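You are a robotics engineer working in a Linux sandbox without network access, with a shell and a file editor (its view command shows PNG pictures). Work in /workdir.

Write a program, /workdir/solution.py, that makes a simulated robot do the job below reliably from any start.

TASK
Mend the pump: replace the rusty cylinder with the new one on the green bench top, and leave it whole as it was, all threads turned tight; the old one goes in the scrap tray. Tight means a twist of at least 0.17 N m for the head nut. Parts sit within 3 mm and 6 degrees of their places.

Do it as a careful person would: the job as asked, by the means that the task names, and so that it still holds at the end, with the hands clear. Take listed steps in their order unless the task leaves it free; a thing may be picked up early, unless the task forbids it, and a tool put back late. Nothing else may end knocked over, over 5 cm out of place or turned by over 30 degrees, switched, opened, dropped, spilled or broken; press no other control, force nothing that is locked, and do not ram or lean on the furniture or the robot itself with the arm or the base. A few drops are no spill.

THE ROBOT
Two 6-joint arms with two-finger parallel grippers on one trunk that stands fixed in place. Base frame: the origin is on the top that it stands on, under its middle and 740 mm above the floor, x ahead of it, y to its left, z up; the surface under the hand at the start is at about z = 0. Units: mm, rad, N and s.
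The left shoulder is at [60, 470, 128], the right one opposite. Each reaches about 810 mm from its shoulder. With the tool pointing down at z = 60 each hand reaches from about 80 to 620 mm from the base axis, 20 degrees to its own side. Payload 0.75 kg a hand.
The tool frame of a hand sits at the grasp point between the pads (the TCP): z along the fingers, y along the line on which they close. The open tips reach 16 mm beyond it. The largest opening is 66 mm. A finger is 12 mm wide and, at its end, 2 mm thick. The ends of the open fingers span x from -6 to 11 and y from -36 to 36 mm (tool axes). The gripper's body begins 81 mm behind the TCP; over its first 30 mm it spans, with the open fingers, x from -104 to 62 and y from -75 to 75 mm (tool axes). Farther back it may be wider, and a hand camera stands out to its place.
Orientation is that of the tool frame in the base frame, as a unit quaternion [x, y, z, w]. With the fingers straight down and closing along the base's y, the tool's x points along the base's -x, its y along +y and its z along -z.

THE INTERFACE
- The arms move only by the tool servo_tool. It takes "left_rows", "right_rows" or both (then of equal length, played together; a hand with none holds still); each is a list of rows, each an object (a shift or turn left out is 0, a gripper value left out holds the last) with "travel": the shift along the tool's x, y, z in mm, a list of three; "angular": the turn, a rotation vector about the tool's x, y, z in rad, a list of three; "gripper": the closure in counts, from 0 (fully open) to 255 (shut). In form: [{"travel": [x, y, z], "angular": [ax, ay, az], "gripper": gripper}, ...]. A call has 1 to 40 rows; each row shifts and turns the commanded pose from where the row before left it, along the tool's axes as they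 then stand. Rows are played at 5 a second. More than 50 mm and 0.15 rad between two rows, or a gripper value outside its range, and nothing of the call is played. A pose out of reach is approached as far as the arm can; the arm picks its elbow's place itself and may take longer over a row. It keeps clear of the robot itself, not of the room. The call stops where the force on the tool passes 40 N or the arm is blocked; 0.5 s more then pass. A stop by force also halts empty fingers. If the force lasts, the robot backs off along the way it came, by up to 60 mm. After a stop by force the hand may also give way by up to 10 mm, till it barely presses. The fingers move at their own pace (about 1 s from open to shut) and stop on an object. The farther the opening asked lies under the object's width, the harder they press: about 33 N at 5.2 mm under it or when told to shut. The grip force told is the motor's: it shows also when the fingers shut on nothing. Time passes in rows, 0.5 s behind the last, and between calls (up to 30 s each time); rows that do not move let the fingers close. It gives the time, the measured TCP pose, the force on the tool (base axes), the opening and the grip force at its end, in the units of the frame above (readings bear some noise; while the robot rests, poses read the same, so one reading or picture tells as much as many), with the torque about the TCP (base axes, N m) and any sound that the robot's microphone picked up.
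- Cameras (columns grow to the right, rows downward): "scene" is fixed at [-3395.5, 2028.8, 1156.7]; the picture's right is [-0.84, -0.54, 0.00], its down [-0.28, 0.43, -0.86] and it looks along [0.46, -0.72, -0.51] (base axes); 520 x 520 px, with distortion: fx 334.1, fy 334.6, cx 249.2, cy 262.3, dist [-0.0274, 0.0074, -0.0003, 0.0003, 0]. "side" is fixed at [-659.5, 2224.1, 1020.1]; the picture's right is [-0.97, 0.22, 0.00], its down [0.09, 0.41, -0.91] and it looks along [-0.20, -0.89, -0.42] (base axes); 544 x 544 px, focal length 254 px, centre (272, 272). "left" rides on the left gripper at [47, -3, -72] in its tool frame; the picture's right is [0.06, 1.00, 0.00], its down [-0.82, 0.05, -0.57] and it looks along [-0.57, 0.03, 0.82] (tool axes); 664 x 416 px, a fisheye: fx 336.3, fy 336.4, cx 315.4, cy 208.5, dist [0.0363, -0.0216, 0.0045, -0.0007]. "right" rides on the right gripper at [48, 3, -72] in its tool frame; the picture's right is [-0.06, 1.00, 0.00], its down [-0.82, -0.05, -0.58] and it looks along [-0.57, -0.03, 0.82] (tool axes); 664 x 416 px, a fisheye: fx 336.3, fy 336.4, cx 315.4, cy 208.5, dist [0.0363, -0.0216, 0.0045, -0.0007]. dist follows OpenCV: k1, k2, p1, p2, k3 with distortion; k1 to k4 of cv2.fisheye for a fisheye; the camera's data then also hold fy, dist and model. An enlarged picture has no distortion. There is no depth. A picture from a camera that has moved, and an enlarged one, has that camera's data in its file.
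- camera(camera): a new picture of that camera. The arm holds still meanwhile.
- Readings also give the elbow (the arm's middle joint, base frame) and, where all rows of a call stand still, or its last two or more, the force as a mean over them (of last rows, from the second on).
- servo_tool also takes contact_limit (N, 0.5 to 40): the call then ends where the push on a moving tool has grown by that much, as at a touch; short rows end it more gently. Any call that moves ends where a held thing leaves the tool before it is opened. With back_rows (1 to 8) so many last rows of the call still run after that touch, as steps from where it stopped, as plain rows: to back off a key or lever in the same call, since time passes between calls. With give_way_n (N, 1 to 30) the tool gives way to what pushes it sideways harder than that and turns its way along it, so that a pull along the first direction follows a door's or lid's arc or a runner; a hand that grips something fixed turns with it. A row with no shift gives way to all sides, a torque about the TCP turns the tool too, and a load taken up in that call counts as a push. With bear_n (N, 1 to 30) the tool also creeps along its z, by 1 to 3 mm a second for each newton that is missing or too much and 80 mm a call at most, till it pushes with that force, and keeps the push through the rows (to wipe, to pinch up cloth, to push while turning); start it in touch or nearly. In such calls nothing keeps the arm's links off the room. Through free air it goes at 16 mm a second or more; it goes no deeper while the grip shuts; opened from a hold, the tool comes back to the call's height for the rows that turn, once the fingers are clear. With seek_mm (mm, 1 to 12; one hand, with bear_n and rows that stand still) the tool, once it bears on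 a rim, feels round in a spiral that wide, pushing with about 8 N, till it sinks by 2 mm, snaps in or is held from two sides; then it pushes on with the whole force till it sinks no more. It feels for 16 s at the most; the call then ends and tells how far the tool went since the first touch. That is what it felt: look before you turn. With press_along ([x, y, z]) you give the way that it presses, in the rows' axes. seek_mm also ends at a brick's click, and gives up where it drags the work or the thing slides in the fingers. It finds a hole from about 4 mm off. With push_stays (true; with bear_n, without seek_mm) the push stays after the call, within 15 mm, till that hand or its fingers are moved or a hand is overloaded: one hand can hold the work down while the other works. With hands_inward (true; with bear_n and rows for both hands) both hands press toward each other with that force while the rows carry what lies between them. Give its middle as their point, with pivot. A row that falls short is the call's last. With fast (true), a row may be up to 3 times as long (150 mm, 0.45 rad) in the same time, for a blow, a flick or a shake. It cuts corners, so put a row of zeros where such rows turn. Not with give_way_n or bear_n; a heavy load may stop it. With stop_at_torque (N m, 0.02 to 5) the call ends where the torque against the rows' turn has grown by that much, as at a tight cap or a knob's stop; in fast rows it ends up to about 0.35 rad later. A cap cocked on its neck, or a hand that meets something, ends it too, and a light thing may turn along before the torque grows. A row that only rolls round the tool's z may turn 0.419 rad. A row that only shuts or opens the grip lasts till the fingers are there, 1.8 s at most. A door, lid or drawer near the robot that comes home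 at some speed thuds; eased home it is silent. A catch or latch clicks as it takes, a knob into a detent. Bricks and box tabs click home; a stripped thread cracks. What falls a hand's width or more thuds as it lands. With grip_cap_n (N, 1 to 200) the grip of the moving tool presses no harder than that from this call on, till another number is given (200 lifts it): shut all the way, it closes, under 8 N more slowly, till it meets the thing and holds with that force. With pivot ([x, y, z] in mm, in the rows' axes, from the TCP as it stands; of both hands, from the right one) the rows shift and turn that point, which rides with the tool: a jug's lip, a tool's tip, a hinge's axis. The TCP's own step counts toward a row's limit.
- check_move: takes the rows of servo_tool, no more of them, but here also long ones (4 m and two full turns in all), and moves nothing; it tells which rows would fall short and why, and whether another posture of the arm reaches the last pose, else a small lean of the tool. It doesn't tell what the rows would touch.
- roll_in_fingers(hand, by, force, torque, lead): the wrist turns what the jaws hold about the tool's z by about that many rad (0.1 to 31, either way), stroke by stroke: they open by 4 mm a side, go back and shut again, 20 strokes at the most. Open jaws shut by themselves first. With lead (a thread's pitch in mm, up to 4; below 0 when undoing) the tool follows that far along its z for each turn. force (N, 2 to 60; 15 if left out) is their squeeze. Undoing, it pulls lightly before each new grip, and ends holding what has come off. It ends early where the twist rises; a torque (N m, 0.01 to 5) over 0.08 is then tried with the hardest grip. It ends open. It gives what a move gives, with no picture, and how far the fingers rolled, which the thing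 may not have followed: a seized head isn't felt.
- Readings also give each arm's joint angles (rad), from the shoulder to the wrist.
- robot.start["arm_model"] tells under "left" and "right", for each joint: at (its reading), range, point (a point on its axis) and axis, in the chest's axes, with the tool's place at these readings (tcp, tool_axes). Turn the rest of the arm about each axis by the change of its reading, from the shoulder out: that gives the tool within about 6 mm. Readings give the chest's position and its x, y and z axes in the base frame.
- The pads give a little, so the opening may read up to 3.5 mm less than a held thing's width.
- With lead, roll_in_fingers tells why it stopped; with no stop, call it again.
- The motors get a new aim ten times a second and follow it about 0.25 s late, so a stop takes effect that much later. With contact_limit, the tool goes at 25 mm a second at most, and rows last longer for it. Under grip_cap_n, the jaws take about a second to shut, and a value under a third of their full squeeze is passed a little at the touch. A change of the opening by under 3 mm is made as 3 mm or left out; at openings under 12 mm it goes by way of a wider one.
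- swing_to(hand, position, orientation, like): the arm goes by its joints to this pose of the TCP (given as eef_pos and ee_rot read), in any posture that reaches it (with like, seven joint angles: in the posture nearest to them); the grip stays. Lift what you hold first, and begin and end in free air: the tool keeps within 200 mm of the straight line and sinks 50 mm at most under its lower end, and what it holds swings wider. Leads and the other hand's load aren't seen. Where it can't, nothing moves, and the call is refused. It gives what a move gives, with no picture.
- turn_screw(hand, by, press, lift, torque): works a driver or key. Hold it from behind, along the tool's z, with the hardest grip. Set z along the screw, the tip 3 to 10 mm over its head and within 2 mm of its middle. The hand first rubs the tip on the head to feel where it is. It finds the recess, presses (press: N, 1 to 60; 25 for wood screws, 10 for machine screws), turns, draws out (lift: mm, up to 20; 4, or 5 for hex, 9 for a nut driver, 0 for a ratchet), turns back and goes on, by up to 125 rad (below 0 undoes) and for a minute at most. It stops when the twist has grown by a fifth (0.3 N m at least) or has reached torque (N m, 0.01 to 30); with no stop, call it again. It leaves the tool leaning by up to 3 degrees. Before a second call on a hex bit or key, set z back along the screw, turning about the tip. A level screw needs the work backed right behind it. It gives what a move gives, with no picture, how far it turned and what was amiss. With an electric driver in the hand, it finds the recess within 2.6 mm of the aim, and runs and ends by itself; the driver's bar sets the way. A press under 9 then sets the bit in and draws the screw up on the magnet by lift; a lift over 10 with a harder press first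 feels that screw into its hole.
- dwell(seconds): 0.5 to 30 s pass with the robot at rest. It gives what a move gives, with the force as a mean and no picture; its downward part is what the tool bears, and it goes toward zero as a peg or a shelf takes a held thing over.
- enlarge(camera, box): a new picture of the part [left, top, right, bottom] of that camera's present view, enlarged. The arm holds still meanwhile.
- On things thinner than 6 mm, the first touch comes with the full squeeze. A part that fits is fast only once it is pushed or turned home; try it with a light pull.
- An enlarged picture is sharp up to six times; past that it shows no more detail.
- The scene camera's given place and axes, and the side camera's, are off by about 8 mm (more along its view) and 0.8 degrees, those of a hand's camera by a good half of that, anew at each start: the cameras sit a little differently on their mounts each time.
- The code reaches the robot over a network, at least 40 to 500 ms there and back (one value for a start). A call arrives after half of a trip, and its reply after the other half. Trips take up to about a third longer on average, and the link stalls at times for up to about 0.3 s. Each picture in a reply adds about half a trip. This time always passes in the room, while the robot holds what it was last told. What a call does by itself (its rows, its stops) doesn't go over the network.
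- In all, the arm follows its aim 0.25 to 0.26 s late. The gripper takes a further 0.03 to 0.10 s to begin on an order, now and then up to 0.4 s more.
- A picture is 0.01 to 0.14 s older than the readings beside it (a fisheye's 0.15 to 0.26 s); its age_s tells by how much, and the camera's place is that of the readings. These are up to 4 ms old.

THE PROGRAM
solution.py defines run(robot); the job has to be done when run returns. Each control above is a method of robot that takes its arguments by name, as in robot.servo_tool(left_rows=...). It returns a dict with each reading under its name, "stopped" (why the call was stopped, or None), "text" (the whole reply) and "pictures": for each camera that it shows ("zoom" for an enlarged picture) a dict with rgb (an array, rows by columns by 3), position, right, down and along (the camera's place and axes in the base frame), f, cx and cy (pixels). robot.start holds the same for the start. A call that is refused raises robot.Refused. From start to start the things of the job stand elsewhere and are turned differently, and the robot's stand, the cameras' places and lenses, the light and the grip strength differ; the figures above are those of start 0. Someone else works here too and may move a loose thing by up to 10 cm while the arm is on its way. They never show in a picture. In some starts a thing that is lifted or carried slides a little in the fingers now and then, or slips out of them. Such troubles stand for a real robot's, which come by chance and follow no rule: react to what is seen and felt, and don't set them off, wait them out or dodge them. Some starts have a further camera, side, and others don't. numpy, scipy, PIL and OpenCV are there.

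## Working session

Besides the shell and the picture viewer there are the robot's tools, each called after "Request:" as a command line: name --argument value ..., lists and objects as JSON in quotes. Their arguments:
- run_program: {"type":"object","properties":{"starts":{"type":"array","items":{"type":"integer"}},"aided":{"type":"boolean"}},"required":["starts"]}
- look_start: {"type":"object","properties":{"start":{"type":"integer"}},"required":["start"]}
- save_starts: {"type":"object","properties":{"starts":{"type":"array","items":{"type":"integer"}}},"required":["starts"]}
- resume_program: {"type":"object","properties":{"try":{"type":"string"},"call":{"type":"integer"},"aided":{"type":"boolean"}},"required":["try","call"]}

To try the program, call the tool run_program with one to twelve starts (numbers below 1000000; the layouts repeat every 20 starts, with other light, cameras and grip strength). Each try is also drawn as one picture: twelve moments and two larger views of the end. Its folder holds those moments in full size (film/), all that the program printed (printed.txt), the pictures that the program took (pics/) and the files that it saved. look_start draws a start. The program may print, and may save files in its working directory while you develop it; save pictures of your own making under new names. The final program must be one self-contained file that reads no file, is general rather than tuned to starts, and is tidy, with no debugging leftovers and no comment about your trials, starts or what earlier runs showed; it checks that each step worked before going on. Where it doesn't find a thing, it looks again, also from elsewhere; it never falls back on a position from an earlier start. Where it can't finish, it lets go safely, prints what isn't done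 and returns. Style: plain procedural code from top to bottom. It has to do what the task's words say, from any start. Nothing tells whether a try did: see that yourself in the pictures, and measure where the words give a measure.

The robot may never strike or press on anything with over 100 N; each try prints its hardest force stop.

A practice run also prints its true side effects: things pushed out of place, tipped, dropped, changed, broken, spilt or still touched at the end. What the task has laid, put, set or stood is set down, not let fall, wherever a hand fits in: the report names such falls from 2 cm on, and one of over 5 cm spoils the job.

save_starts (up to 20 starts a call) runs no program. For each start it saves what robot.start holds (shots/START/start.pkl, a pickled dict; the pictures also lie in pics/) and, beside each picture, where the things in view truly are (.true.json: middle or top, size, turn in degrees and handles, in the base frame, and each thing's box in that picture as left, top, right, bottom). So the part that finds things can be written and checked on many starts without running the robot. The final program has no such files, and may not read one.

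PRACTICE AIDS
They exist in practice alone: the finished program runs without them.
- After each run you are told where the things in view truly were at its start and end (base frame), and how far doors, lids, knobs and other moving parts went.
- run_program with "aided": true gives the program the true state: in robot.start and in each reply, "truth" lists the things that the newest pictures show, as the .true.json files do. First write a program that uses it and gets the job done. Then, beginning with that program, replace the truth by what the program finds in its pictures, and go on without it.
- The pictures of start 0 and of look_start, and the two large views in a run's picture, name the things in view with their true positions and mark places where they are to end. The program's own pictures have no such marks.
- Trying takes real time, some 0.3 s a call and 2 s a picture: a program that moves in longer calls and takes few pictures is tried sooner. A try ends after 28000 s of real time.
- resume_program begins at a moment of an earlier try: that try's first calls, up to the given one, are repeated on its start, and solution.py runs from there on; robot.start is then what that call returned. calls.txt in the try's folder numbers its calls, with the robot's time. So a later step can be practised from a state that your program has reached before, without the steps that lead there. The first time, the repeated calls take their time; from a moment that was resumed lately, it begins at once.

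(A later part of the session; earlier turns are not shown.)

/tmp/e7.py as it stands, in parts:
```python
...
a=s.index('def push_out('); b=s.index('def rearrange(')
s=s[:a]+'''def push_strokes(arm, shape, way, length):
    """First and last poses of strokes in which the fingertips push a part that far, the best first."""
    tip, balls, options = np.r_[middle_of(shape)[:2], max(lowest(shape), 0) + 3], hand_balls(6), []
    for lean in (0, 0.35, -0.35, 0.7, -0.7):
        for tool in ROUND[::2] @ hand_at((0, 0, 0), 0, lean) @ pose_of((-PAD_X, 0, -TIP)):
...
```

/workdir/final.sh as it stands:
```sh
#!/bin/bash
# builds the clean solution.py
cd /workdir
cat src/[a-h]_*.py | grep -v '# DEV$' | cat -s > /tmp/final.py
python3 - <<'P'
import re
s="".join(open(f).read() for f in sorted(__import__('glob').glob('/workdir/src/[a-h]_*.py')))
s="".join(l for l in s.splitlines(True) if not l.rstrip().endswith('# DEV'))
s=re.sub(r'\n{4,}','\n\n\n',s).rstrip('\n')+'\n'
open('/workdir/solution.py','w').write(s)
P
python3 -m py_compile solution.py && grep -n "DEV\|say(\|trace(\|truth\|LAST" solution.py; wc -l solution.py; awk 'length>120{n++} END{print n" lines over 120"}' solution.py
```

Request:
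run_program --starts '[652,653,654,655,656,657,658,659,660,661,662,663]'

```text
start 652: the program ran to its end; ended at 1013 s after 549 calls; force stops 0; side effects: none; picture: runs/087_start652/film.png
truly, at the start (base frame, mm): cylinder middle [128.0, -305.0, 25.0], turned -133.0 degrees; valve plate middle [175.0, 125.0, 154.0], turned -90.0 degrees; head gasket middle [175.0, 125.0, 160.0], turned -90.0 degrees; head cover middle [175.0, 125.0, 176.0], turned -90.0 degrees; cylinder middle [175.0, -65.0, 125.0], turned -90.0 degrees; valve plate middle [175.0, -65.0, 154.0], turned -90.0 degrees; head gasket middle [175.0, -65.0, 160.0], turned -90.0 degrees; head cover middle [175.0, -65.0, 175.0], turned -90.0 degrees; copper pipe middle [175.0, 30.0, 203.0], turned -90.0 degrees; head nut middle [136.0, 125.0, 194.0], turned -90.0 degrees; head nut middle [214.0, 125.0, 194.0], turned -90.0 degrees; head nut middle [136.0, -65.0, 194.0], turned -90.0 degrees; head nut middle [214.0, -65.0, 194.0], turned -90.0 degrees; rusty cylinder middle [175.0, 125.0, 125.0], turned -90.0 degrees; pump scrap top [307.0, 260.0, 4.0], turned -106.0 degrees; leaflet middle [371.0, -169.0, 133.0], turned -87.0 degrees
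truly, at the end (base frame, mm): cylinder middle [174.0, 125.0, 125.0], turned -39.0 degrees; valve plate middle [176.0, 125.0, 154.0], turned -90.0 degrees; head gasket middle [175.0, 125.0, 160.0], turned -90.0 degrees; head cover middle [175.0, 125.0, 175.0], turned -90.0 degrees; cylinder middle [175.0, -65.0, 125.0], turned -90.0 degrees; valve plate middle [175.0, -65.0, 154.0], turned -90.0 degrees; head gasket middle [175.0, -65.0, 160.0], turned -90.0 degrees; head cover middle [175.0, -65.0, 175.0], turned -90.0 degrees; copper pipe middle [175.0, 31.0, 203.0], turned -90.0 degrees; head nut middle [136.0, 125.0, 194.0], turned 48.0 degrees; head nut middle [214.0, 125.0, 194.0], turned 32.0 degrees; head nut middle [136.0, -65.0, 194.0], turned -90.0 degrees; head nut middle [214.0, -65.0, 194.0], turned -90.0 degrees; rusty cylinder middle [310.0, 258.0, 29.0], turned -90.0 degrees; pump scrap top [307.0, 260.0, 4.0], turned -106.0 degrees; leaflet middle [371.0, -169.0, 133.0], turned -87.0 degrees
The pump is mended.

start 653: the program ran to its end; ended at 1615 s after 732 calls; force stops 0; side effects: none; picture: runs/087_start653/film.png
truly, at the start (base frame, mm): cylinder middle [54.0, -264.0, 25.0], turned -119.0 degrees; valve plate middle [175.0, 25.0, 154.0], turned -90.0 degrees; head gasket middle [175.0, 25.0, 160.0], turned -90.0 degrees; head cover middle [175.0, 25.0, 176.0], turned -90.0 degrees; head gasket middle [175.0, -165.0, 160.0], turned -90.0 degrees; head cover middle [175.0, -165.0, 175.0], turned -90.0 degrees; copper pipe middle [175.0, -70.0, 203.0], turned -90.0 degrees; head nut middle [136.0, 25.0, 194.0], turned -90.0 degrees; head nut middle [214.0, 25.0, 194.0], turned -90.0 degrees; head nut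 middle [136.0, -165.0, 194.0], turned -90.0 degrees; head nut middle [214.0, -165.0, 194.0], turned -90.0 degrees; rusty cylinder middle [175.0, 25.0, 125.0], turned -90.0 degrees; pump scrap top [135.0, 202.0, 4.0], turned -121.0 degrees; leaflet middle [375.0, -423.0, 133.0], turned -91.0 degrees; chip shield middle [200.0, 640.0, 29.0], turned 0.0 degrees; collet block middle [200.0, 690.0, 9.0], turned -90.0 degrees
truly, at the end (base frame, mm): cylinder middle [175.0, 25.0, 125.0], turned -133.0 degrees; valve plate middle [174.0, 24.0, 154.0], turned -90.0 degrees; head gasket middle [175.0, 25.0, 160.0], turned -90.0 degrees; head cover middle [175.0, 25.0, 175.0], turned -90.0 degrees; cylinder middle [175.0, -165.0, 125.0], turned -90.0 degrees; valve plate middle [175.0, -165.0, 154.0], turned -90.0 degrees; head gasket middle [175.0, -165.0, 160.0], turned -90.0 degrees; head cover middle [175.0, -165.0, 175.0], turned -90.0 degrees; copper pipe middle [175.0, -69.0, 203.0], turned -90.0 degrees; head nut middle [136.0, 25.0, 194.0], turned -121.0 degrees; head nut middle [214.0, 25.0, 194.0], turned 107.0 degrees; head nut middle [136.0, -165.0, 194.0], turned -90.0 degrees; head nut middle [214.0, -165.0, 194.0], turned -90.0 degrees; rusty cylinder middle [136.0, 201.0, 29.0], turned -90.0 degrees; pump scrap top [135.0, 202.0, 4.0], turned -121.0 degrees; leaflet middle [375.0, -423.0, 133.0], turned -91.0 degrees
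Setback: the nut slipped out of the fingers.
Setback: the nut slipped out of the fingers.
The pump is mended.

start 654: the program ran to its end; ended at 1229 s after 541 calls; force stops 0; side effects: none; picture: runs/087_start654/film.png
truly, at the start (base frame, mm): cylinder middle [70.0, -255.0, 25.0], turned 145.0 degrees; valve plate middle [125.0, 125.0, 154.0], turned -90.0 degrees; head gasket middle [125.0, 125.0, 160.0], turned -90.0 degrees; head cover middle [125.0, 125.0, 176.0], turned -90.0 degrees; cylinder middle [125.0, -65.0, 125.0], turned -90.0 degrees; valve plate middle [125.0, -65.0, 154.0], turned -90.0 degrees; head gasket middle [125.0, -65.0, 160.0], turned -90.0 degrees; head cover middle [125.0, -65.0, 175.0], turned -90.0 degrees; copper pipe middle [125.0, 30.0, 203.0], turned -90.0 degrees; head nut middle [86.0, 125.0, 194.0], turned -90.0 degrees; head nut middle [164.0, 125.0, 194.0], turned -90.0 degrees; head nut middle [86.0, -65.0, 194.0], turned -90.0 degrees; head nut middle [164.0, -65.0, 194.0], turned -90.0 degrees; rusty cylinder middle [125.0, 125.0, 125.0], turned -90.0 degrees; pump scrap top [283.0, 216.0, 4.0], turned -81.0 degrees; scrap tray middle [283.0, 216.0, 13.0], turned -81.0 degrees
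truly, at the end (base frame, mm): cylinder middle [125.0, 125.0, 125.0], turned 180.0 degrees; valve plate middle [125.0, 125.0, 154.0], turned -89.0 degrees; head gasket middle [126.0, 124.0, 160.0], turned -90.0 degrees; head cover middle [126.0, 124.0, 175.0], turned -90.0 degrees; cylinder middle [125.0, -65.0, 125.0], turned -90.0 degrees; valve plate middle [125.0, -65.0, 154.0], turned -90.0 degrees; head gasket middle [125.0, -65.0, 160.0], turned -90.0 degrees; head cover middle [125.0, -65.0, 175.0], turned -90.0 degrees; copper pipe middle [125.0, 29.0, 203.0], turned -90.0 degrees; head nut middle [86.0, 125.0, 194.0], turned -24.0 degrees; head nut middle [164.0, 125.0, 194.0], turned 42.0 degrees; head nut middle [86.0, -65.0, 194.0], turned -90.0 degrees; head nut middle [164.0, -65.0, 194.0], turned -90.0 degrees; rusty cylinder middle [283.0, 215.0, 29.0], turned -90.0 degrees; pump scrap top [283.0, 216.0, 4.0], turned -81.0 degrees; leaflet middle [330.0, -208.0, 133.0], turned -94.0 degrees
The pump is mended.

start 655: the program ran to its end; ended at 1552 s after 680 calls; force stops 0; side effects: none; picture: runs/087_start655/film.png
truly, at the start (base frame, mm): cylinder middle [119.0, -272.0, 25.0], turned -68.0 degrees; valve plate middle [125.0, 75.0, 154.0], turned -90.0 degrees; head gasket middle [125.0, 75.0, 160.0], turned -90.0 degrees; head cover middle [125.0, 75.0, 176.0], turned -90.0 degrees; cylinder middle [125.0, -115.0, 125.0], turned -90.0 degrees; valve plate middle [125.0, -115.0, 154.0], turned -90.0 degrees; head gasket middle [125.0, -115.0, 160.0], turned -90.0 degrees; head cover middle [125.0, -115.0, 175.0], turned -90.0 degrees; copper pipe middle [125.0, -20.0, 203.0], turned -90.0 degrees; head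 nut middle [86.0, 75.0, 194.0], turned -90.0 degrees; head nut middle [164.0, 75.0, 194.0], turned -90.0 degrees; head nut middle [86.0, -115.0, 194.0], turned -90.0 degrees; head nut middle [164.0, -115.0, 194.0], turned -90.0 degrees; rusty cylinder middle [125.0, 75.0, 125.0], turned -90.0 degrees; pump scrap top [167.0, 274.0, 4.0], turned -60.0 degrees; leaflet middle [317.0, -307.0, 133.0], turned -94.0 degrees
truly, at the end (base frame, mm): cylinder middle [125.0, 74.0, 125.0], turned -139.0 degrees; valve plate middle [125.0, 75.0, 154.0], turned -90.0 degrees; head gasket middle [124.0, 75.0, 160.0], turned -90.0 degrees; head cover middle [125.0, 75.0, 175.0], turned -90.0 degrees; cylinder middle [125.0, -115.0, 125.0], turned -90.0 degrees; valve plate middle [125.0, -115.0, 154.0], turned -90.0 degrees; head gasket middle [125.0, -115.0, 160.0], turned -90.0 degrees; head cover middle [125.0, -115.0, 175.0], turned -90.0 degrees; copper pipe middle [125.0, -20.0, 203.0], turned -90.0 degrees; head nut middle [86.0, 75.0, 194.0], turned -33.0 degrees; head nut middle [164.0, 75.0, 194.0], turned 4.0 degrees; head nut middle [86.0, -115.0, 194.0], turned -90.0 degrees; head nut middle [164.0, -115.0, 194.0], turned -90.0 degrees; rusty cylinder middle [167.0, 273.0, 29.0], turned -90.0 degrees; pump scrap top [167.0, 274.0, 4.0], turned -60.0 degrees; leaflet middle [317.0, -307.0, 133.0], turned -94.0 degrees
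Setback: the gasket slipped out of the fingers.
The pump is mended.

start 656: the program ran to its end; ended at 1112 s after 603 calls; force stops 0; side effects: none; picture: runs/087_start656/film.png
truly, at the start (base frame, mm): cylinder middle [297.0, 107.0, 25.0], turned 119.0 degrees; valve plate middle [175.0, 25.0, 154.0], turned -90.0 degrees; head gasket middle [175.0, 25.0, 160.0], turned -90.0 degrees; head cover middle [175.0, 25.0, 176.0], turned -90.0 degrees; cylinder middle [175.0, -165.0, 125.0], turned -90.0 degrees; valve plate middle [175.0, -165.0, 154.0], turned -90.0 degrees; head gasket middle [175.0, -165.0, 160.0], turned -90.0 degrees; head cover middle [175.0, -165.0, 175.0], turned -90.0 degrees; copper pipe middle [175.0, -70.0, 203.0], turned -90.0 degrees; head nut middle [136.0, 25.0, 194.0], turned -90.0 degrees; head nut middle [214.0, 25.0, 194.0], turned -90.0 degrees; head nut middle [136.0, -165.0, 194.0], turned -90.0 degrees; head nut middle [214.0, -165.0, 194.0], turned -90.0 degrees; rusty cylinder middle [175.0, 25.0, 125.0], turned -90.0 degrees; pump scrap top [179.0, 213.0, 4.0], turned -82.0 degrees; leaflet middle [381.0, -348.0, 133.0], turned -93.0 degrees
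truly, at the end (base frame, mm): cylinder middle [175.0, 24.0, 125.0], turned 149.0 degrees; valve plate middle [176.0, 24.0, 154.0], turned -90.0 degrees; head gasket middle [175.0, 25.0, 160.0], turned -90.0 degrees; head cover middle [175.0, 25.0, 175.0], turned -90.0 degrees; cylinder middle [175.0, -165.0, 125.0], turned -90.0 degrees; valve plate middle [175.0, -165.0, 154.0], turned -90.0 degrees; head gasket middle [175.0, -165.0, 160.0], turned -90.0 degrees; head cover middle [175.0, -165.0, 175.0], turned -90.0 degrees; copper pipe middle [175.0, -69.0, 203.0], turned -90.0 degrees; head nut middle [136.0, 25.0, 194.0], turned 4.0 degrees; head nut middle [214.0, 25.0, 194.0], turned 69.0 degrees; head nut middle [136.0, -165.0, 194.0], turned -90.0 degrees; head nut middle [214.0, -165.0, 194.0], turned -90.0 degrees; rusty cylinder middle [177.0, 213.0, 29.0], turned -90.0 degrees; pump scrap top [179.0, 213.0, 4.0], turned -82.0 degrees; leaflet middle [381.0, -348.0, 133.0], turned -93.0 degrees
The pump is mended.

start 657: the program ran to its end; ended at 1159 s after 614 calls; force stops 0; side effects: none; picture: runs/087_start657/film.png
truly, at the start (base frame, mm): cylinder middle [296.0, 55.0, 25.0], turned -42.0 degrees; valve plate middle [175.0, 125.0, 154.0], turned -90.0 degrees; head gasket middle [175.0, 125.0, 160.0], turned -90.0 degrees; head cover middle [175.0, 125.0, 176.0], turned -90.0 degrees; cylinder middle [175.0, -65.0, 125.0], turned -90.0 degrees; valve plate middle [175.0, -65.0, 154.0], turned -90.0 degrees; head gasket middle [175.0, -65.0, 160.0], turned -90.0 degrees; head cover middle [175.0, -65.0, 175.0], turned -90.0 degrees; copper pipe middle [175.0, 30.0, 203.0], turned -90.0 degrees; head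 nut middle [136.0, 125.0, 194.0], turned -90.0 degrees; head nut middle [214.0, 125.0, 194.0], turned -90.0 degrees; head nut middle [214.0, -65.0, 194.0], turned -90.0 degrees; rusty cylinder middle [175.0, 125.0, 125.0], turned -90.0 degrees; pump scrap top [244.0, 294.0, 4.0], turned -100.0 degrees; scrap tray middle [244.0, 294.0, 13.0], turned -100.0 degrees; leaflet middle [355.0, -233.0, 133.0], turned -90.0 degrees
truly, at the end (base frame, mm): cylinder middle [175.0, 125.0, 125.0], turned -12.0 degrees; valve plate middle [175.0, 124.0, 154.0], turned -90.0 degrees; head gasket middle [175.0, 125.0, 160.0], turned -90.0 degrees; head cover middle [175.0, 125.0, 175.0], turned -90.0 degrees; cylinder middle [175.0, -65.0, 125.0], turned -90.0 degrees; valve plate middle [175.0, -65.0, 154.0], turned -90.0 degrees; head gasket middle [175.0, -65.0, 160.0], turned -90.0 degrees; head cover middle [175.0, -65.0, 175.0], turned -90.0 degrees; copper pipe middle [175.0, 31.0, 203.0], turned -90.0 degrees; head nut middle [136.0, 125.0, 194.0], turned -9.0 degrees; head nut middle [214.0, 125.0, 194.0], turned 65.0 degrees; head nut middle [136.0, -65.0, 194.0], turned -90.0 degrees; head nut middle [214.0, -65.0, 194.0], turned -90.0 degrees; rusty cylinder middle [244.0, 293.0, 29.0], turned -60.0 degrees; pump scrap top [244.0, 294.0, 4.0], turned -100.0 degrees; leaflet middle [355.0, -233.0, 133.0], turned -90.0 degrees
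Setback: the nut is not where it was.
The pump is mended.

start 658: the program ran to its end; ended at 1214 s after 587 calls; force stops 0; side effects: none; picture: runs/087_start658/film.png
truly, at the start (base frame, mm): cylinder middle [57.0, -299.0, 25.0], turned 177.0 degrees; valve plate middle [175.0, 25.0, 154.0], turned -90.0 degrees; head gasket middle [175.0, 25.0, 160.0], turned -90.0 degrees; head cover middle [175.0, 25.0, 176.0], turned -90.0 degrees; cylinder middle [175.0, -165.0, 125.0], turned -90.0 degrees; valve plate middle [175.0, -165.0, 154.0], turned -90.0 degrees; head gasket middle [175.0, -165.0, 160.0], turned -90.0 degrees; head cover middle [175.0, -165.0, 175.0], turned -90.0 degrees; copper pipe middle [175.0, -70.0, 203.0], turned -90.0 degrees; head nut middle [214.0, 25.0, 194.0], turned -90.0 degrees; head nut middle [136.0, -165.0, 194.0], turned -90.0 degrees; head nut middle [214.0, -165.0, 194.0], turned -90.0 degrees; rusty cylinder middle [175.0, 25.0, 125.0], turned -90.0 degrees; pump scrap top [227.0, 213.0, 4.0], turned -64.0 degrees; leaflet middle [352.0, -308.0, 133.0], turned -93.0 degrees; chip shield middle [200.0, 640.0, 29.0], turned 0.0 degrees
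truly, at the end (base frame, mm): cylinder middle [175.0, 25.0, 125.0], turned 87.0 degrees; valve plate middle [176.0, 24.0, 154.0], turned -90.0 degrees; head gasket middle [175.0, 25.0, 160.0], turned -90.0 degrees; head cover middle [175.0, 25.0, 175.0], turned -90.0 degrees; cylinder middle [175.0, -165.0, 125.0], turned -90.0 degrees; valve plate middle [175.0, -165.0, 154.0], turned -90.0 degrees; head gasket middle [175.0, -165.0, 160.0], turned -90.0 degrees; head cover middle [175.0, -165.0, 175.0], turned -90.0 degrees; copper pipe middle [174.0, -71.0, 203.0], turned -90.0 degrees; head nut middle [136.0, 25.0, 194.0], turned 16.0 degrees; head nut middle [214.0, 25.0, 194.0], turned -8.0 degrees; head nut middle [136.0, -165.0, 194.0], turned -90.0 degrees; head nut middle [214.0, -165.0, 194.0], turned -90.0 degrees; rusty cylinder middle [226.0, 214.0, 29.0], turned -90.0 degrees; pump scrap top [227.0, 213.0, 4.0], turned -64.0 degrees; leaflet middle [352.0, -308.0, 133.0], turned -93.0 degrees
Setback: the gasket does not sit right.
The pump is mended.

start 659: the program ran to its end; ended at 1016 s after 551 calls; force stops 0; side effects: none; picture: runs/087_start659/film.png
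truly, at the start (base frame, mm): cylinder middle [87.0, -299.0, 25.0], turned 36.0 degrees; head cover middle [175.0, 125.0, 176.0], turned -90.0 degrees; cylinder middle [175.0, -65.0, 125.0], turned -90.0 degrees; valve plate middle [175.0, -65.0, 154.0], turned -90.0 degrees; head gasket middle [175.0, -65.0, 160.0], turned -90.0 degrees; head cover middle [175.0, -65.0, 175.0], turned -90.0 degrees; copper pipe middle [175.0, 30.0, 203.0], turned -90.0 degrees; head nut middle [136.0, 125.0, 194.0], turned -90.0 degrees; head nut middle [214.0, 125.0, 194.0], turned -90.0 degrees; head nut middle [136.0, -65.0, 194.0], turned -90.0 degrees; head nut middle [214.0, -65.0, 194.0], turned -90.0 degrees; rusty cylinder middle [175.0, 125.0, 125.0], turned -90.0 degrees; pump scrap top [295.0, 299.0, 4.0], turned -58.0 degrees; leaflet middle [356.0, -256.0, 133.0], turned -91.0 degrees; scrap tray middle [295.0, 299.0, 13.0], turned -58.0 degrees
truly, at the end (base frame, mm): cylinder middle [175.0, 125.0, 125.0], turned 114.0 degrees; valve plate middle [176.0, 124.0, 154.0], turned -90.0 degrees; head gasket middle [175.0, 125.0, 160.0], turned -90.0 degrees; head cover middle [175.0, 125.0, 175.0], turned -90.0 degrees; cylinder middle [175.0, -65.0, 125.0], turned -90.0 degrees; valve plate middle [175.0, -65.0, 154.0], turned -90.0 degrees; head gasket middle [175.0, -65.0, 160.0], turned -90.0 degrees; head cover middle [175.0, -65.0, 175.0], turned -90.0 degrees; copper pipe middle [174.0, 29.0, 203.0], turned -90.0 degrees; head nut middle [136.0, 125.0, 194.0], turned -32.0 degrees; head nut middle [214.0, 125.0, 194.0], turned 89.0 degrees; head nut middle [136.0, -65.0, 194.0], turned -90.0 degrees; head nut middle [214.0, -65.0, 194.0], turned -90.0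 degrees; rusty cylinder middle [295.0, 299.0, 29.0], turned -90.0 degrees; pump scrap top [295.0, 299.0, 4.0], turned -58.0 degrees; leaflet middle [356.0, -256.0, 133.0], turned -91.0 degrees
The pump is mended.

start 660: the program ran to its end; ended at 995 s after 547 calls; force stops 0; side effects: none; picture: runs/087_start660/film.png
truly, at the start (base frame, mm): cylinder middle [357.0, 84.0, 25.0], turned -99.0 degrees; valve plate middle [175.0, 75.0, 154.0], turned -90.0 degrees; head gasket middle [175.0, 75.0, 160.0], turned -90.0 degrees; head cover middle [175.0, 75.0, 176.0], turned -90.0 degrees; cylinder middle [175.0, -115.0, 125.0], turned -90.0 degrees; valve plate middle [175.0, -115.0, 154.0], turned -90.0 degrees; head gasket middle [175.0, -115.0, 160.0], turned -90.0 degrees; head cover middle [175.0, -115.0, 175.0], turned -90.0 degrees; copper pipe middle [175.0, -20.0, 203.0], turned -90.0 degrees; head nut middle [136.0, 75.0, 194.0], turned -90.0 degrees; head nut middle [214.0, 75.0, 194.0], turned -90.0 degrees; head nut middle [136.0, -115.0, 194.0], turned -90.0 degrees; head nut middle [214.0, -115.0, 194.0], turned -90.0 degrees; rusty cylinder middle [175.0, 75.0, 125.0], turned -90.0 degrees; pump scrap top [317.0, 217.0, 4.0], turned -122.0 degrees; leaflet middle [387.0, -242.0, 133.0], turned -88.0 degrees
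truly, at the end (base frame, mm): cylinder middle [175.0, 74.0, 125.0], turned -54.0 degrees; valve plate middle [176.0, 75.0, 154.0], turned -90.0 degrees; head gasket middle [176.0, 74.0, 160.0], turned -90.0 degrees; head cover middle [174.0, 75.0, 175.0], turned -90.0 degrees; cylinder middle [175.0, -115.0, 125.0], turned -90.0 degrees; valve plate middle [175.0, -115.0, 154.0], turned -90.0 degrees; head gasket middle [175.0, -115.0, 160.0], turned -90.0 degrees; head cover middle [175.0, -115.0, 175.0], turned -90.0 degrees; copper pipe middle [175.0, -20.0, 203.0], turned -90.0 degrees; head nut middle [136.0, 75.0, 194.0], turned 48.0 degrees; head nut middle [214.0, 75.0, 194.0], turned -13.0 degrees; head nut middle [136.0, -115.0, 194.0], turned -90.0 degrees; head nut middle [214.0, -115.0, 194.0], turned -90.0 degrees; rusty cylinder middle [317.0, 217.0, 29.0], turned -90.0 degrees; pump scrap top [317.0, 217.0, 4.0], turned -122.0 degrees; leaflet middle [387.0, -242.0, 133.0], turned -88.0 degrees
The pump is mended.

start 661: the program ran to its end; ended at 1112 s after 549 calls; force stops 0; side effects: none; picture: runs/087_start661/film.png
truly, at the start (base frame, mm): cylinder middle [179.0, -219.0, 25.0], turned 48.0 degrees; valve plate middle [125.0, 125.0, 154.0], turned -90.0 degrees; head gasket middle [125.0, 125.0, 160.0], turned -90.0 degrees; head cover middle [125.0, 125.0, 176.0], turned -90.0 degrees; head cover middle [125.0, -65.0, 175.0], turned -90.0 degrees; head nut middle [164.0, 125.0, 194.0], turned -90.0 degrees; rusty cylinder middle [125.0, 125.0, 125.0], turned -90.0 degrees; pump scrap top [213.0, 317.0, 4.0], turned -95.0 degrees; leaflet middle [339.0, -265.0, 133.0], turned -90.0 degrees; scrap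 tray middle [213.0, 317.0, 13.0], turned -95.0 degrees
truly, at the end (base frame, mm): cylinder middle [125.0, 125.0, 125.0], turned 37.0 degrees; valve plate middle [125.0, 124.0, 154.0], turned -90.0 degrees; head gasket middle [124.0, 125.0, 160.0], turned -90.0 degrees; head cover middle [124.0, 125.0, 175.0], turned -90.0 degrees; cylinder middle [125.0, -65.0, 125.0], turned -90.0 degrees; valve plate middle [125.0, -65.0, 154.0], turned -90.0 degrees; head gasket middle [125.0, -65.0, 160.0], turned -90.0 degrees; head cover middle [125.0, -65.0, 175.0], turned -90.0 degrees; copper pipe middle [124.0, 29.0, 203.0], turned -90.0 degrees; head nut middle [164.0, 125.0, 194.0], turned 46.0 degrees; head nut middle [86.0, -65.0, 194.0], turned -90.0 degrees; head nut middle [164.0, -65.0, 194.0], turned -90.0 degrees; rusty cylinder middle [214.0, 318.0, 29.0], turned -90.0 degrees; pump scrap top [213.0, 317.0, 4.0], turned -95.0 degrees; leaflet middle [339.0, -265.0, 133.0], turned -90.0 degrees; scrap tray middle [213.0, 317.0, 13.0], turned -95.0 degrees
The pump is mended.

start 662: the program ran to its end; ended at 1221 s after 545 calls; force stops 0; side effects: none; picture: runs/087_start662/film.png
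truly, at the start (base frame, mm): cylinder middle [114.0, -326.0, 25.0], turned -97.0 degrees; valve plate middle [175.0, 25.0, 154.0], turned -90.0 degrees; head gasket middle [175.0, 25.0, 160.0], turned -90.0 degrees; head cover middle [175.0, 25.0, 176.0], turned -90.0 degrees; cylinder middle [175.0, -165.0, 125.0], turned -90.0 degrees; head gasket middle [175.0, -165.0, 160.0], turned -90.0 degrees; head cover middle [175.0, -165.0, 175.0], turned -90.0 degrees; copper pipe middle [175.0, -70.0, 203.0], turned -90.0 degrees; head nut middle [136.0, 25.0, 194.0], turned -90.0 degrees; head nut middle [214.0, 25.0, 194.0], turned -90.0 degrees; head nut middle [136.0, -165.0, 194.0], turned -90.0 degrees; head nut middle [214.0, -165.0, 194.0], turned -90.0 degrees; rusty cylinder middle [175.0, 25.0, 125.0], turned -90.0 degrees; pump scrap top [139.0, 223.0, 4.0], turned -111.0 degrees; leaflet middle [369.0, -326.0, 133.0], turned -96.0 degrees; chip shield middle [200.0, 640.0, 29.0], turned 0.0 degrees
truly, at the end (base frame, mm): cylinder middle [175.0, 26.0, 125.0], turned -142.0 degrees; valve plate middle [175.0, 25.0, 154.0], turned -90.0 degrees; head gasket middle [174.0, 25.0, 160.0], turned -90.0 degrees; head cover middle [174.0, 25.0, 175.0], turned -90.0 degrees; cylinder middle [175.0, -165.0, 125.0], turned -90.0 degrees; valve plate middle [175.0, -165.0, 154.0], turned -90.0 degrees; head gasket middle [175.0, -165.0, 160.0], turned -90.0 degrees; head cover middle [175.0, -165.0, 175.0], turned -90.0 degrees; copper pipe middle [175.0, -69.0, 203.0], turned -90.0 degrees; head nut middle [136.0, 25.0, 194.0], turned 12.0 degrees; head nut middle [214.0, 25.0, 194.0], turned -12.0 degrees; head nut middle [136.0, -165.0, 194.0], turned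 -90.0 degrees; head nut middle [214.0, -165.0, 194.0], turned -90.0 degrees; rusty cylinder middle [138.0, 221.0, 29.0], turned -90.0 degrees; pump scrap top [139.0, 223.0, 4.0], turned -111.0 degrees; leaflet middle [369.0, -326.0, 133.0], turned -96.0 degrees
The pump is mended.

start 663: the program ran to its end; ended at 1127 s after 531 calls; force stops 0; side effects: none; picture: runs/087_start663/film.png
truly, at the start (base frame, mm): cylinder middle [186.0, -297.0, 25.0], turned -50.0 degrees; valve plate middle [125.0, 75.0, 154.0], turned -90.0 degrees; head gasket middle [125.0, 75.0, 160.0], turned -90.0 degrees; head cover middle [125.0, 75.0, 176.0], turned -90.0 degrees; cylinder middle [125.0, -115.0, 125.0], turned -90.0 degrees; valve plate middle [125.0, -115.0, 154.0], turned -90.0 degrees; head gasket middle [125.0, -115.0, 160.0], turned -90.0 degrees; head cover middle [125.0, -115.0, 175.0], turned -90.0 degrees; copper pipe middle [125.0, -20.0, 203.0], turned -90.0 degrees; head nut middle [164.0, -115.0, 194.0], turned -90.0 degrees; rusty cylinder middle [125.0, 75.0, 125.0], turned -90.0 degrees; pump scrap top [46.0, 237.0, 4.0], turned -54.0 degrees; leaflet middle [342.0, -219.0, 133.0], turned -91.0 degrees; chip shield middle [150.0, 690.0, 29.0], turned 0.0 degrees; collet block middle [150.0, 740.0, 9.0], turned -90.0 degrees
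truly, at the end (base frame, mm): cylinder middle [125.0, 75.0, 125.0], turned 0.0 degrees; valve plate middle [125.0, 74.0, 154.0], turned -90.0 degrees; head gasket middle [125.0, 75.0, 160.0], turned -90.0 degrees; head cover middle [125.0, 75.0, 175.0], turned -90.0 degrees; cylinder middle [125.0, -115.0, 125.0], turned -90.0 degrees; valve plate middle [125.0, -115.0, 154.0], turned -90.0 degrees; head gasket middle [125.0, -115.0, 160.0], turned -90.0 degrees; head cover middle [125.0, -115.0, 175.0], turned -90.0 degrees; copper pipe middle [125.0, -20.0, 203.0], turned -90.0 degrees; head nut middle [86.0, 75.0, 194.0], turned -22.0 degrees; head nut middle [164.0, 75.0, 194.0], turned 36.0 degrees; head nut middle [86.0, -115.0, 194.0], turned -90.0 degrees; head nut middle [164.0, -115.0, 194.0], turned -90.0 degrees; rusty cylinder middle [46.0, 236.0, 29.0], turned -45.0 degrees; pump scrap top [46.0, 237.0, 4.0], turned -54.0 degrees; leaflet middle [342.0, -219.0, 133.0], turned -91.0 degrees
The pump is mended.
```

```bash
cd /workdir; grep -vE "truth|locate" runs/087_start661/dev.txt | grep -A3 tighten | cut -c1-220 | tail -22; echo; grep -vE "truth|locate" runs/087_start657/dev.txt | grep -B4 -A10 SETBACK | cut -c1-170; echo;  grep -vE "truth|locate" runs/087_start658/dev.txt | grep -B6 -A1 SETBACK | cut -c1-170
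```

```text
[381 p85] tighten [0.01 0.05 0.05 0.08 0.03 0.07 0.06 0.01 0.04 0.03 0.04 0.04 0.06] 22.8
[392 p85] tighten [0.01 0.05 0.05 0.08 0.03 0.07 0.06 0.01 0.04 0.03 0.04 0.04 0.06 0.03 0.03 0.04 0.04 0.05 0.09 0.14 0.22] 22.8
[398 p87]    spot left 0.94 105 nut [0.1 0.  0.2] [-0. -0. -0.] at [-38.9  95.  184.2]
[401 p88]    spot left 1.00 56 nut [ 0.  -0.5 -0.2] [ 0.  0. -0.] at [170.3  39.5   0.2]
[403 p89]    spot left 0.95 53 nut [-0.2  0.6  0.1] [ 0. -0.  0.] at [170.1  40.2   0.3]
--
[476 p97] tighten [0.05 0.08 0.06 0.01 0.06 0.07 0.07 0.05 0.06 0.09 0.06 0.07 0.08] 23.1
[489 p97] tighten [0.05 0.08 0.06 0.01 0.06 0.07 0.07 0.05 0.06 0.09 0.06 0.07 0.08 0.1  0.16 0.19 0.22 0.23 0.25 0.3  0.28 0.31 0.36] 22.8
[495 p99]    spot left 0.94 105 nut [-0.1  0.1  0.6] [ 0.  0. -0.] at [ 38.9  95.1 184.6]
[501 p101] close in nut [ 0.4 -0.2  0.2] [-0.1 -0.1 -0.2]
[504 p101] tighten [0.01 0.05 0.05 0.08 0.03 0.07 0.06 0.01 0.04 0.03 0.04 0.04 0.06 0.03 0.03 0.04 0.04 0.05 0.09 0.14 0.22 0.5 ] 23.1
[510 p103]    spot left 0.96 108 nut [-0.   0.   0.3] [-0. -0. -0.] at [-39.   95.  184.3]
[510 p103] CHECKPOINT fit_nuts
[513 p104]    spot right 0.97 58 pipe [-1.4 -0.  -0.2] [0. 0. 0.] at [  2.6 -96.4 208.6]

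[302 p72]    spot left 0.91 150 gasket [0.6 0.2 0.3] [-0.  -0.1 -0. ] at [  0.6  95.2 158.3]
[302 p72] CHECKPOINT build_head
[305 p73]    spot left 0.96 54 nut [-0.1 -1.2 -0.1] [ 0.  0. -0.] at [155.1 159.3   0.3]
[307 p74]    spot left 0.07 4 nut [0. 0. 0.] [0. 0. 0.] at [155.1 159.3   0.3]
[307 p74] SETBACK fit_nuts the nut is not where it was
[307 p74] CHECKPOINT call307
[320 p78]   guess nut 4 0.84 0.35 [100. 120.  15.] 6
[329 p81] closely nut 3 0.81 0.43 [100. 121.  15.] 3
[329 p81]    found left 
[332 p81] set right nut left width 22.6 pick -15.0 set -15.0 tilt 0.0 to 0.0 [140. 160.   0.] fails 0.0
[334 p82]    spot left 1.00 56 nut [0.  0.3 1.2] [ 0.  0. -0.] at [100.4 121.1   1.2]
[336 p83]    spot left 1.00 56 nut [-0.5 -0.2 -0.4] [0. 0. 0.] at [ 99.9 120.9   0.8]
[340 p83] close in nut [ 1.3  0.8 -0.2] [-0.  -0.1  0.1]
[341 p83] grab nut 23.0
[344 p84]    grip left 1.00 56 nut [ 0.  -0.   0.4] [-0.   0.1 -0. ] at [ 99.6 123.4  31.5] 0.5

[296 p70]    press [ 0.4 -0.1 -0.6] [ 0.1 -0.   0.1] F [2.2, -8.4, 0.2] slack [ 0 -3  5  2 -5 -2] open 57.8
[297 p71]    grip left 0.94 153 gasket [-0. -0.  0.] [ 0. -0. -0.] at [  0.4  94.9 188.4] 0.1
[298 p71]    press [-0.3  0.7  1.5] [-0.2 -0.   0.1] F [0.7, -0.8, -2.6] slack [ 0  6  0 -1 -1 -2] open 57.8
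[299 p71]    press [ 0.5  0.5 -0.3] [0.1 0.1 0.1] F [0.9, -2.6, -1.6] slack [ 2 -1  3 -1 -6  0] open 57.8
[300 p71]    press [-0.4  0.1 -0.8] [-0.   0.1 -0.1] F [2.0, -6.2, 2.5] slack [-1  1  6 -1 -7  2] open 57.8
[304 p72]    spot left 0.88 138 gasket [ 1.8  0.8 -1.9] [ 0.1 -0.1 -0.4] at [  1.8  95.8 156.1]
[304 p72] SETBACK build_head the gasket does not sit right
[304 p72] CHECKPOINT call304
```

```bash
cd /workdir; ./final.sh; cmp solution.py solution_clean_v3.py && echo same; sed -n 360,545p solution.py; cat dev/nutchk.py | head -60
```

```text
2169 solution.py
 lines over 120
same
    height, width = picture["rgb"].shape[:2]
    return (pixels > 3).all(-1) & (pixels[..., 0] < width - 4) & (pixels[..., 1] < height - 4)


def sample(image, pixels):
    flat = np.clip(pixels, -9, 9999).astype(np.float32).reshape(len(pixels), -1, 2)
    values = cv2.remap(image, flat[..., 0], flat[..., 1], cv2.INTER_CUBIC, borderMode=cv2.BORDER_REPLICATE)
    return values.reshape(*pixels.shape[:-1], -1)


def hidden(points, eye, things):
    """Which points have a solid between them and the eye."""
    covered = np.zeros(len(points), bool)
    for other in things:
        back = inv(other["pose"])
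        local = carry(back, points)
        towards = carry(back, eye) - local
        for planes in other["solids"]:
            room = -0.3 - planes[:, 3] - local @ planes[:, :3].T
            rate = towards @ planes[:, :3].T
            rate[np.abs(rate) < 1e-9] = 1e-9
            reach = room / rate
            covered |= np.where(rate < 0, reach, 0).max(1) < np.where(rate > 0, reach, 1).min(1).clip(max=1)
    return covered


def carry_edges(pose, edges):
    return np.c_[carry(pose, edges[:, :3]), edges[:, 3:] @ pose[:3, :3].T]


def outline(shape, eye):
    """A thing's edges and the outlines of its rods, as points and tangents in the outer frame."""
    parts, rods = [shape["edges"]], shape["rods"]
    if shape["tumbled"]:
        parts, rods = parts + shape["sides"], rods + shape["barrels"]
    eye = carry(inv(shape["pose"]), eye)
    for start, end, radius, count in rods:
        axis = line(start, end, count)
        across = np.cross(axis[0, 3:], eye - start)
        towards = np.cross(across, axis[0, 3:])
        near = min(radius / norm(across), 1)
        for side in (-1, 1):
            offset = radius * (near * towards + side * np.sqrt(1 - near ** 2) * across) / norm(across)
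            parts.append(axis + np.r_[offset, 0, 0, 0])
    return carry_edges(shape["pose"], np.vstack(parts))


def visible_edges(picture, shapes, screens):
    eye = picture["eye"][:3, 3]
    edges = np.vstack([outline(shape, eye) for shape in shapes])
    edges = edges[in_view(picture, project(picture, carry(inv(picture["eye"]), edges[:, :3])))]
    return edges[~hidden(edges[:, :3], eye, screens)]


def edge_pixels(picture, points, tangents):
    pixels = project(picture, points)
    along = project(picture, points + 0.1 * tangents) - pixels
    return pixels, along / (norm(along, axis=-1, keepdims=True) + 1e-9)


def nearest_edges(picture, pixels, along, reach):
    """How far across each expected edge the picture has one, and whether it has."""
    if "smooth" not in picture:
        picture["smooth"] = cv2.GaussianBlur(picture["rgb"].astype(np.float32), (0, 0), 0.6)
    across = along @ [[0, 1], [-1, 0]]
    steps = span(reach + 1.5, 0.5)
    probes = pixels[:, None] + steps[:, None] * across[:, None]
    profile = sum(sample(picture["smooth"], probes + k * along[:, None]) for k in (-1.5, 0, 1.5)) / 3
    slope = norm(profile[:, 2:] - profile[:, :-2], axis=2) / np.sqrt(3)
    before, peak, after, steps = slope[:, :-2], slope[:, 1:-1], slope[:, 2:], steps[2:-2]
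    merit = np.sqrt(peak) * np.exp(-0.5 * (steps / (0.6 * reach)) ** 2)
    merit *= (peak >= before) & (peak > after) & (peak > 3.5)
    best = np.arange(len(pixels)), merit.argmax(1)
    fine = 0.25 * (before - after)[best] / np.minimum((before - 2 * peak + after)[best], -1e-6)
    return across, steps[best[1]] + fine, merit[best] > 0


def edge_misses(picture, edges, pivot, step, reach):
    """For edges in the pivot's axes: how far off they show after a step, whether they show, and what a step does."""
    to_camera = inv(picture["eye"]) @ pivot
    view = to_camera @ nudge(step)
    pixels, along = edge_pixels(picture, carry(view, edges[:, :3]), edges[:, 3:] @ view[:3, :3].T)
    across, miss, found = nearest_edges(picture, pixels, along, reach)
    probes = project(picture, carry(np.array([to_camera @ nudge(step + d) for d in np.eye(6) * 1e-4]), edges[:, :3]))
    return miss, found & in_view(picture, pixels), ((probes - pixels) * across).sum(2).T / 1e-4


def fit(pictures, shapes, screens, pivot, doubt, start=np.zeros(6), reaches=(5, 4, 3, 2, 2)):
    """Move shapes as one until their edges lie on those of the pictures.

    The step is taken in the pivot's axes, and doubt is how large each of its six parts is expected to be. Gives the
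    motion, and the share and number of edge points that then agree.
    """
    step = np.array(start, float)
    motion = pivot @ nudge(step) @ inv(pivot)
    moved = [{**shape, "pose": motion @ shape["pose"]} for shape in shapes]
    views = []
    for picture in pictures:
        others = [other for other in (*screens, *picture["hand"]) if not any(other is shape for shape in shapes)]
        edges = visible_edges(picture, moved, others + (moved if screens else []))
        if len(edges) >= 8:
            views.append((picture, carry_edges(inv(motion @ pivot), edges)))
    if not views:
        return {"motion": motion, "share": 0.0, "count": 0}
    weights = np.diag(1 / np.square(doubt))
    for reach in reaches:
        miss, found, slopes = map(np.concatenate, zip(*(edge_misses(*view, pivot, step, reach) for view in views)))
        change, rough = np.zeros(6), shapes[0].get("rough", 0) * norm(slopes[:, :3], axis=1)
        for _ in range(4):
            trust = found / (1 + (miss - slopes @ change) ** 2 / (reach ** 2 / 16 + rough ** 2)) / (0.64 + rough ** 2)
            change = np.linalg.solve(slopes.T * trust @ slopes + weights,
                                     slopes.T * trust @ miss - weights @ (step - start))
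        step += change
        agree = found & (np.abs(miss - slopes @ change) < np.hypot(0.8, rough))
    return {"motion": pivot @ nudge(step) @ inv(pivot), "share": agree.mean(), "count": agree.sum()}


def edge_directions(picture, blur):
    """For each pixel the doubled angle of its edge, as a vector that is the longer the clearer the edge."""
    if ("directions", blur) not in picture:
        image = cv2.GaussianBlur(picture["rgb"].astype(np.float32), (0, 0), 0.8)
        right, down = cv2.Sobel(image, -1, 1, 0) / 8, cv2.Sobel(image, -1, 0, 1) / 8
        doubled = np.dstack([(down ** 2 - right ** 2).mean(2), (-2 * right * down).mean(2)])
        doubled /= norm(doubled, axis=2, keepdims=True) + 25
        picture["directions", blur] = cv2.GaussianBlur(doubled, (0, 0), blur) * picture["open"][..., None]
    return picture["directions", blur]


def likely_steps(picture, edges, pivot, steps, count, blur=1.5):
    """Of many steps in the pivot's axes, the few distinct ones that lay the edges best on the picture's."""
    points, tangents = np.hsplit(carry_edges(inv(pivot), edges), 2)
    to_camera = inv(picture["eye"]) @ pivot
    directions = edge_directions(picture, blur)
    scores, marks = [], []
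    for part in np.array_split(steps, 1 + len(steps) * len(edges) // 300000):
        turns = (to_camera[:3, :3] @ Rotation.from_rotvec(part[:, 3:]).as_matrix()).transpose(0, 2, 1)
        pixels, along = edge_pixels(picture, points @ turns + carry(to_camera, part[:, :3])[:, None], tangents @ turns)
        seen = in_view(picture, pixels)
        column, row = np.moveaxis(np.rint(pixels * seen[..., None]).astype(int), -1, 0)
        x, y = np.moveaxis(along, -1, 0)
        found = directions[row, column]
        scores.append((seen * (found[..., 0] * (x * x - y * y) + found[..., 1] * 2 * x * y)).sum(1))
        marks.append(pixels[:, ::max(1, len(edges) // 5)])
    scores, marks, best = np.concatenate(scores), np.concatenate(marks), []
    for _ in range(count):
        index = scores.argmax()
        best.append(steps[index])
        scores[norm(marks - marks[index], axis=2).max(1) < 4 * blur] = -np.inf
    return best


def search(pictures, shapes, screens, pivot, doubt, steps, count=3, blur=1.5):
    """The best fit that starts from one of the steps that are most likely in the first picture."""
    edges = visible_edges(pictures[0], shapes, [*screens, *pictures[0]["hand"], *(shapes if screens else [])])
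    starts = likely_steps(pictures[0], edges, pivot, steps, count, blur) if len(edges) else steps[:1] * 0
    return max((fit(pictures, shapes, screens, pivot, doubt, start) for start in starts), key=lambda f: f["count"])


def open_pixels(picture, opening, mount):
    """Which pixels the fingers leave free."""
    height, width = picture["rgb"].shape[:2]
    column, row = np.meshgrid(np.arange(0, width, 4) + 1.5, np.arange(0, height, 4) + 1.5)
    rays = pixel_rays(picture, np.c_[column.ravel(), row.ravel()])
    covered = hidden(rays * 200, np.zeros(3), [finger_shape(opening, inv(mount))]).reshape(column.shape)
    return cv2.resize((~covered).astype(np.uint8), (width, height), interpolation=cv2.INTER_NEAREST)


def pixel_rays(picture, pixels):
    flat = (pixels - [picture["cx"], picture["cy"]]) / [picture["f"], picture.get("fy", picture["f"])]
    radius = norm(flat, axis=-1, keepdims=True) + 1e-9
    angle = np.arctan(radius)
    if picture.get("model") == "fisheye":
        for _ in range(8):
            angle = radius / np.polyval([*picture["dist"][::-1], 1], angle ** 2)
    return np.concatenate([np.sin(angle) * flat / radius, np.cos(angle)], -1)


# ---------------------------------------------------------------- the arms

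JOINTS = [0, 1, 3, 4, 5, 6]
FRICTION = np.array([3, 17, 8, 3, 4.5, 4.5]) * 1e-3
CALIBRATION_DOUBT = np.array([300, 300, 2, 0.003, 0.003, 0.5, 1e-4, 0.04, 0.04, 0.05, 0.05, 0.05, 0.012, 0.012])


def new_arm(robot, name, scene, bench):
    """What is known of an arm: its chain, readings, aim, friction and calibration, and the world that it works in."""
from view import *
import re
S.trace=lambda k,a,p,t,*x: OUT.append(t)
S.DEV['arm']=None
for run in sorted(glob.glob('/workdir/runs/04[0134]_*')):
    txt=open(run+'/dev.txt').read();L=getlog(run);OUT=[]
    for i in re.findall(r'tighten [^\n]*(?:\n [^\n]*)*\n\[\d+ p(\d+)\] +spot',txt):
        p,d=getpic(run,int(i),L);sc=d['scene']
        at=np.array(d['text'].split(' at ')[1].strip('[]').split(),float)
        nut=sc['nut',1,int(np.sign(at[0]))];nut['pose']=S.upright(nut['seat'][:3,3],-np.pi/2)
        S.spot([p],sc,nut);OUT[-1]=OUT[-1][:4]+' '+str((nut['pose']-nut['seat'])[:3,3].round(1))
    print(run[-3:],*OUT)
```

```bash
cd /workdir; grep -nE "#" solution.py | grep -v -- "-------" ; grep -niE "trial|debug|earlier|TODO|practice|print\(" solution.py; python3 - <<'E'
import ast,re
s=open('/workdir/solution.py').read(); t=ast.parse(s)
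names=[n.name for n in t.body if isinstance(n,(ast.FunctionDef,ast.ClassDef))]
for n in t.body:
    if isinstance(n,ast.Assign):
        for g in n.targets:
            names+=[x.id for x in ast.walk(g) if isinstance(x,ast.Name)]
    if isinstance(n,(ast.Import,ast.ImportFrom)): names+=[a.asname or a.name for a in n.names]
print('unused',[n for n in names if len(re.findall(r'\b'+n+r'\b',s))<2])
for f in t.body:
    if isinstance(f,ast.FunctionDef):
        st={x.id for x in ast.walk(f) if isinstance(x,ast.Name) and isinstance(x.ctx,ast.Store)}|{a.arg for a in f.args.args}
        ld={x.id for x in ast.walk(f) if isinstance(x,ast.Name) and isinstance(x.ctx,ast.Load)}
        if st-ld-{'_'}: print(f.name,st-ld-{'_'})
E
```

```text
88:# A thing has edges (points with tangents), rods (round bars, seen by their outline) and convex solids; its sides and
89:# barrels are further edges and rods, which count only when it may have fallen over. Its state is "fixed" on the pump,
90:# "loose", "held", "lost", or "riding" on another part. Of a part are also known the width and the height at which the
91:# fingertips pinch it, the place and width of holds on its faces or ends, and the turns that leave it looking the same
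92:# (its twins). A "warm" thing is red, rusty or of brass or copper; one that "mirrors" the bench shows only a part of
93:# its outline.
2112:            print(f"Setback: {setback}.")
2155:            print(f"The {arm['name']} hand is not yet clear: {error}.")
2165:        print("The pump is mended.")
2167:        print(f"Stopped: {error}. Not done: " + ", ".join(step.__name__.replace("_", " ") for step in steps) + ".")
unused ['least_squares']
strip_head {'far'}
scrap_cylinder {'far'}
build_head {'far'}
fit_nuts {'far'}
```

```bash
cd /workdir; sed -i '/^from scipy.optimize import least_squares$/d' src/a_geom.py; ./final.sh; diff solution.py solution_clean_v3.py; cp solution.py solution_clean_v4.py
```

```text
2168 solution.py
 lines over 120
8a9
> from scipy.optimize import least_squares
```

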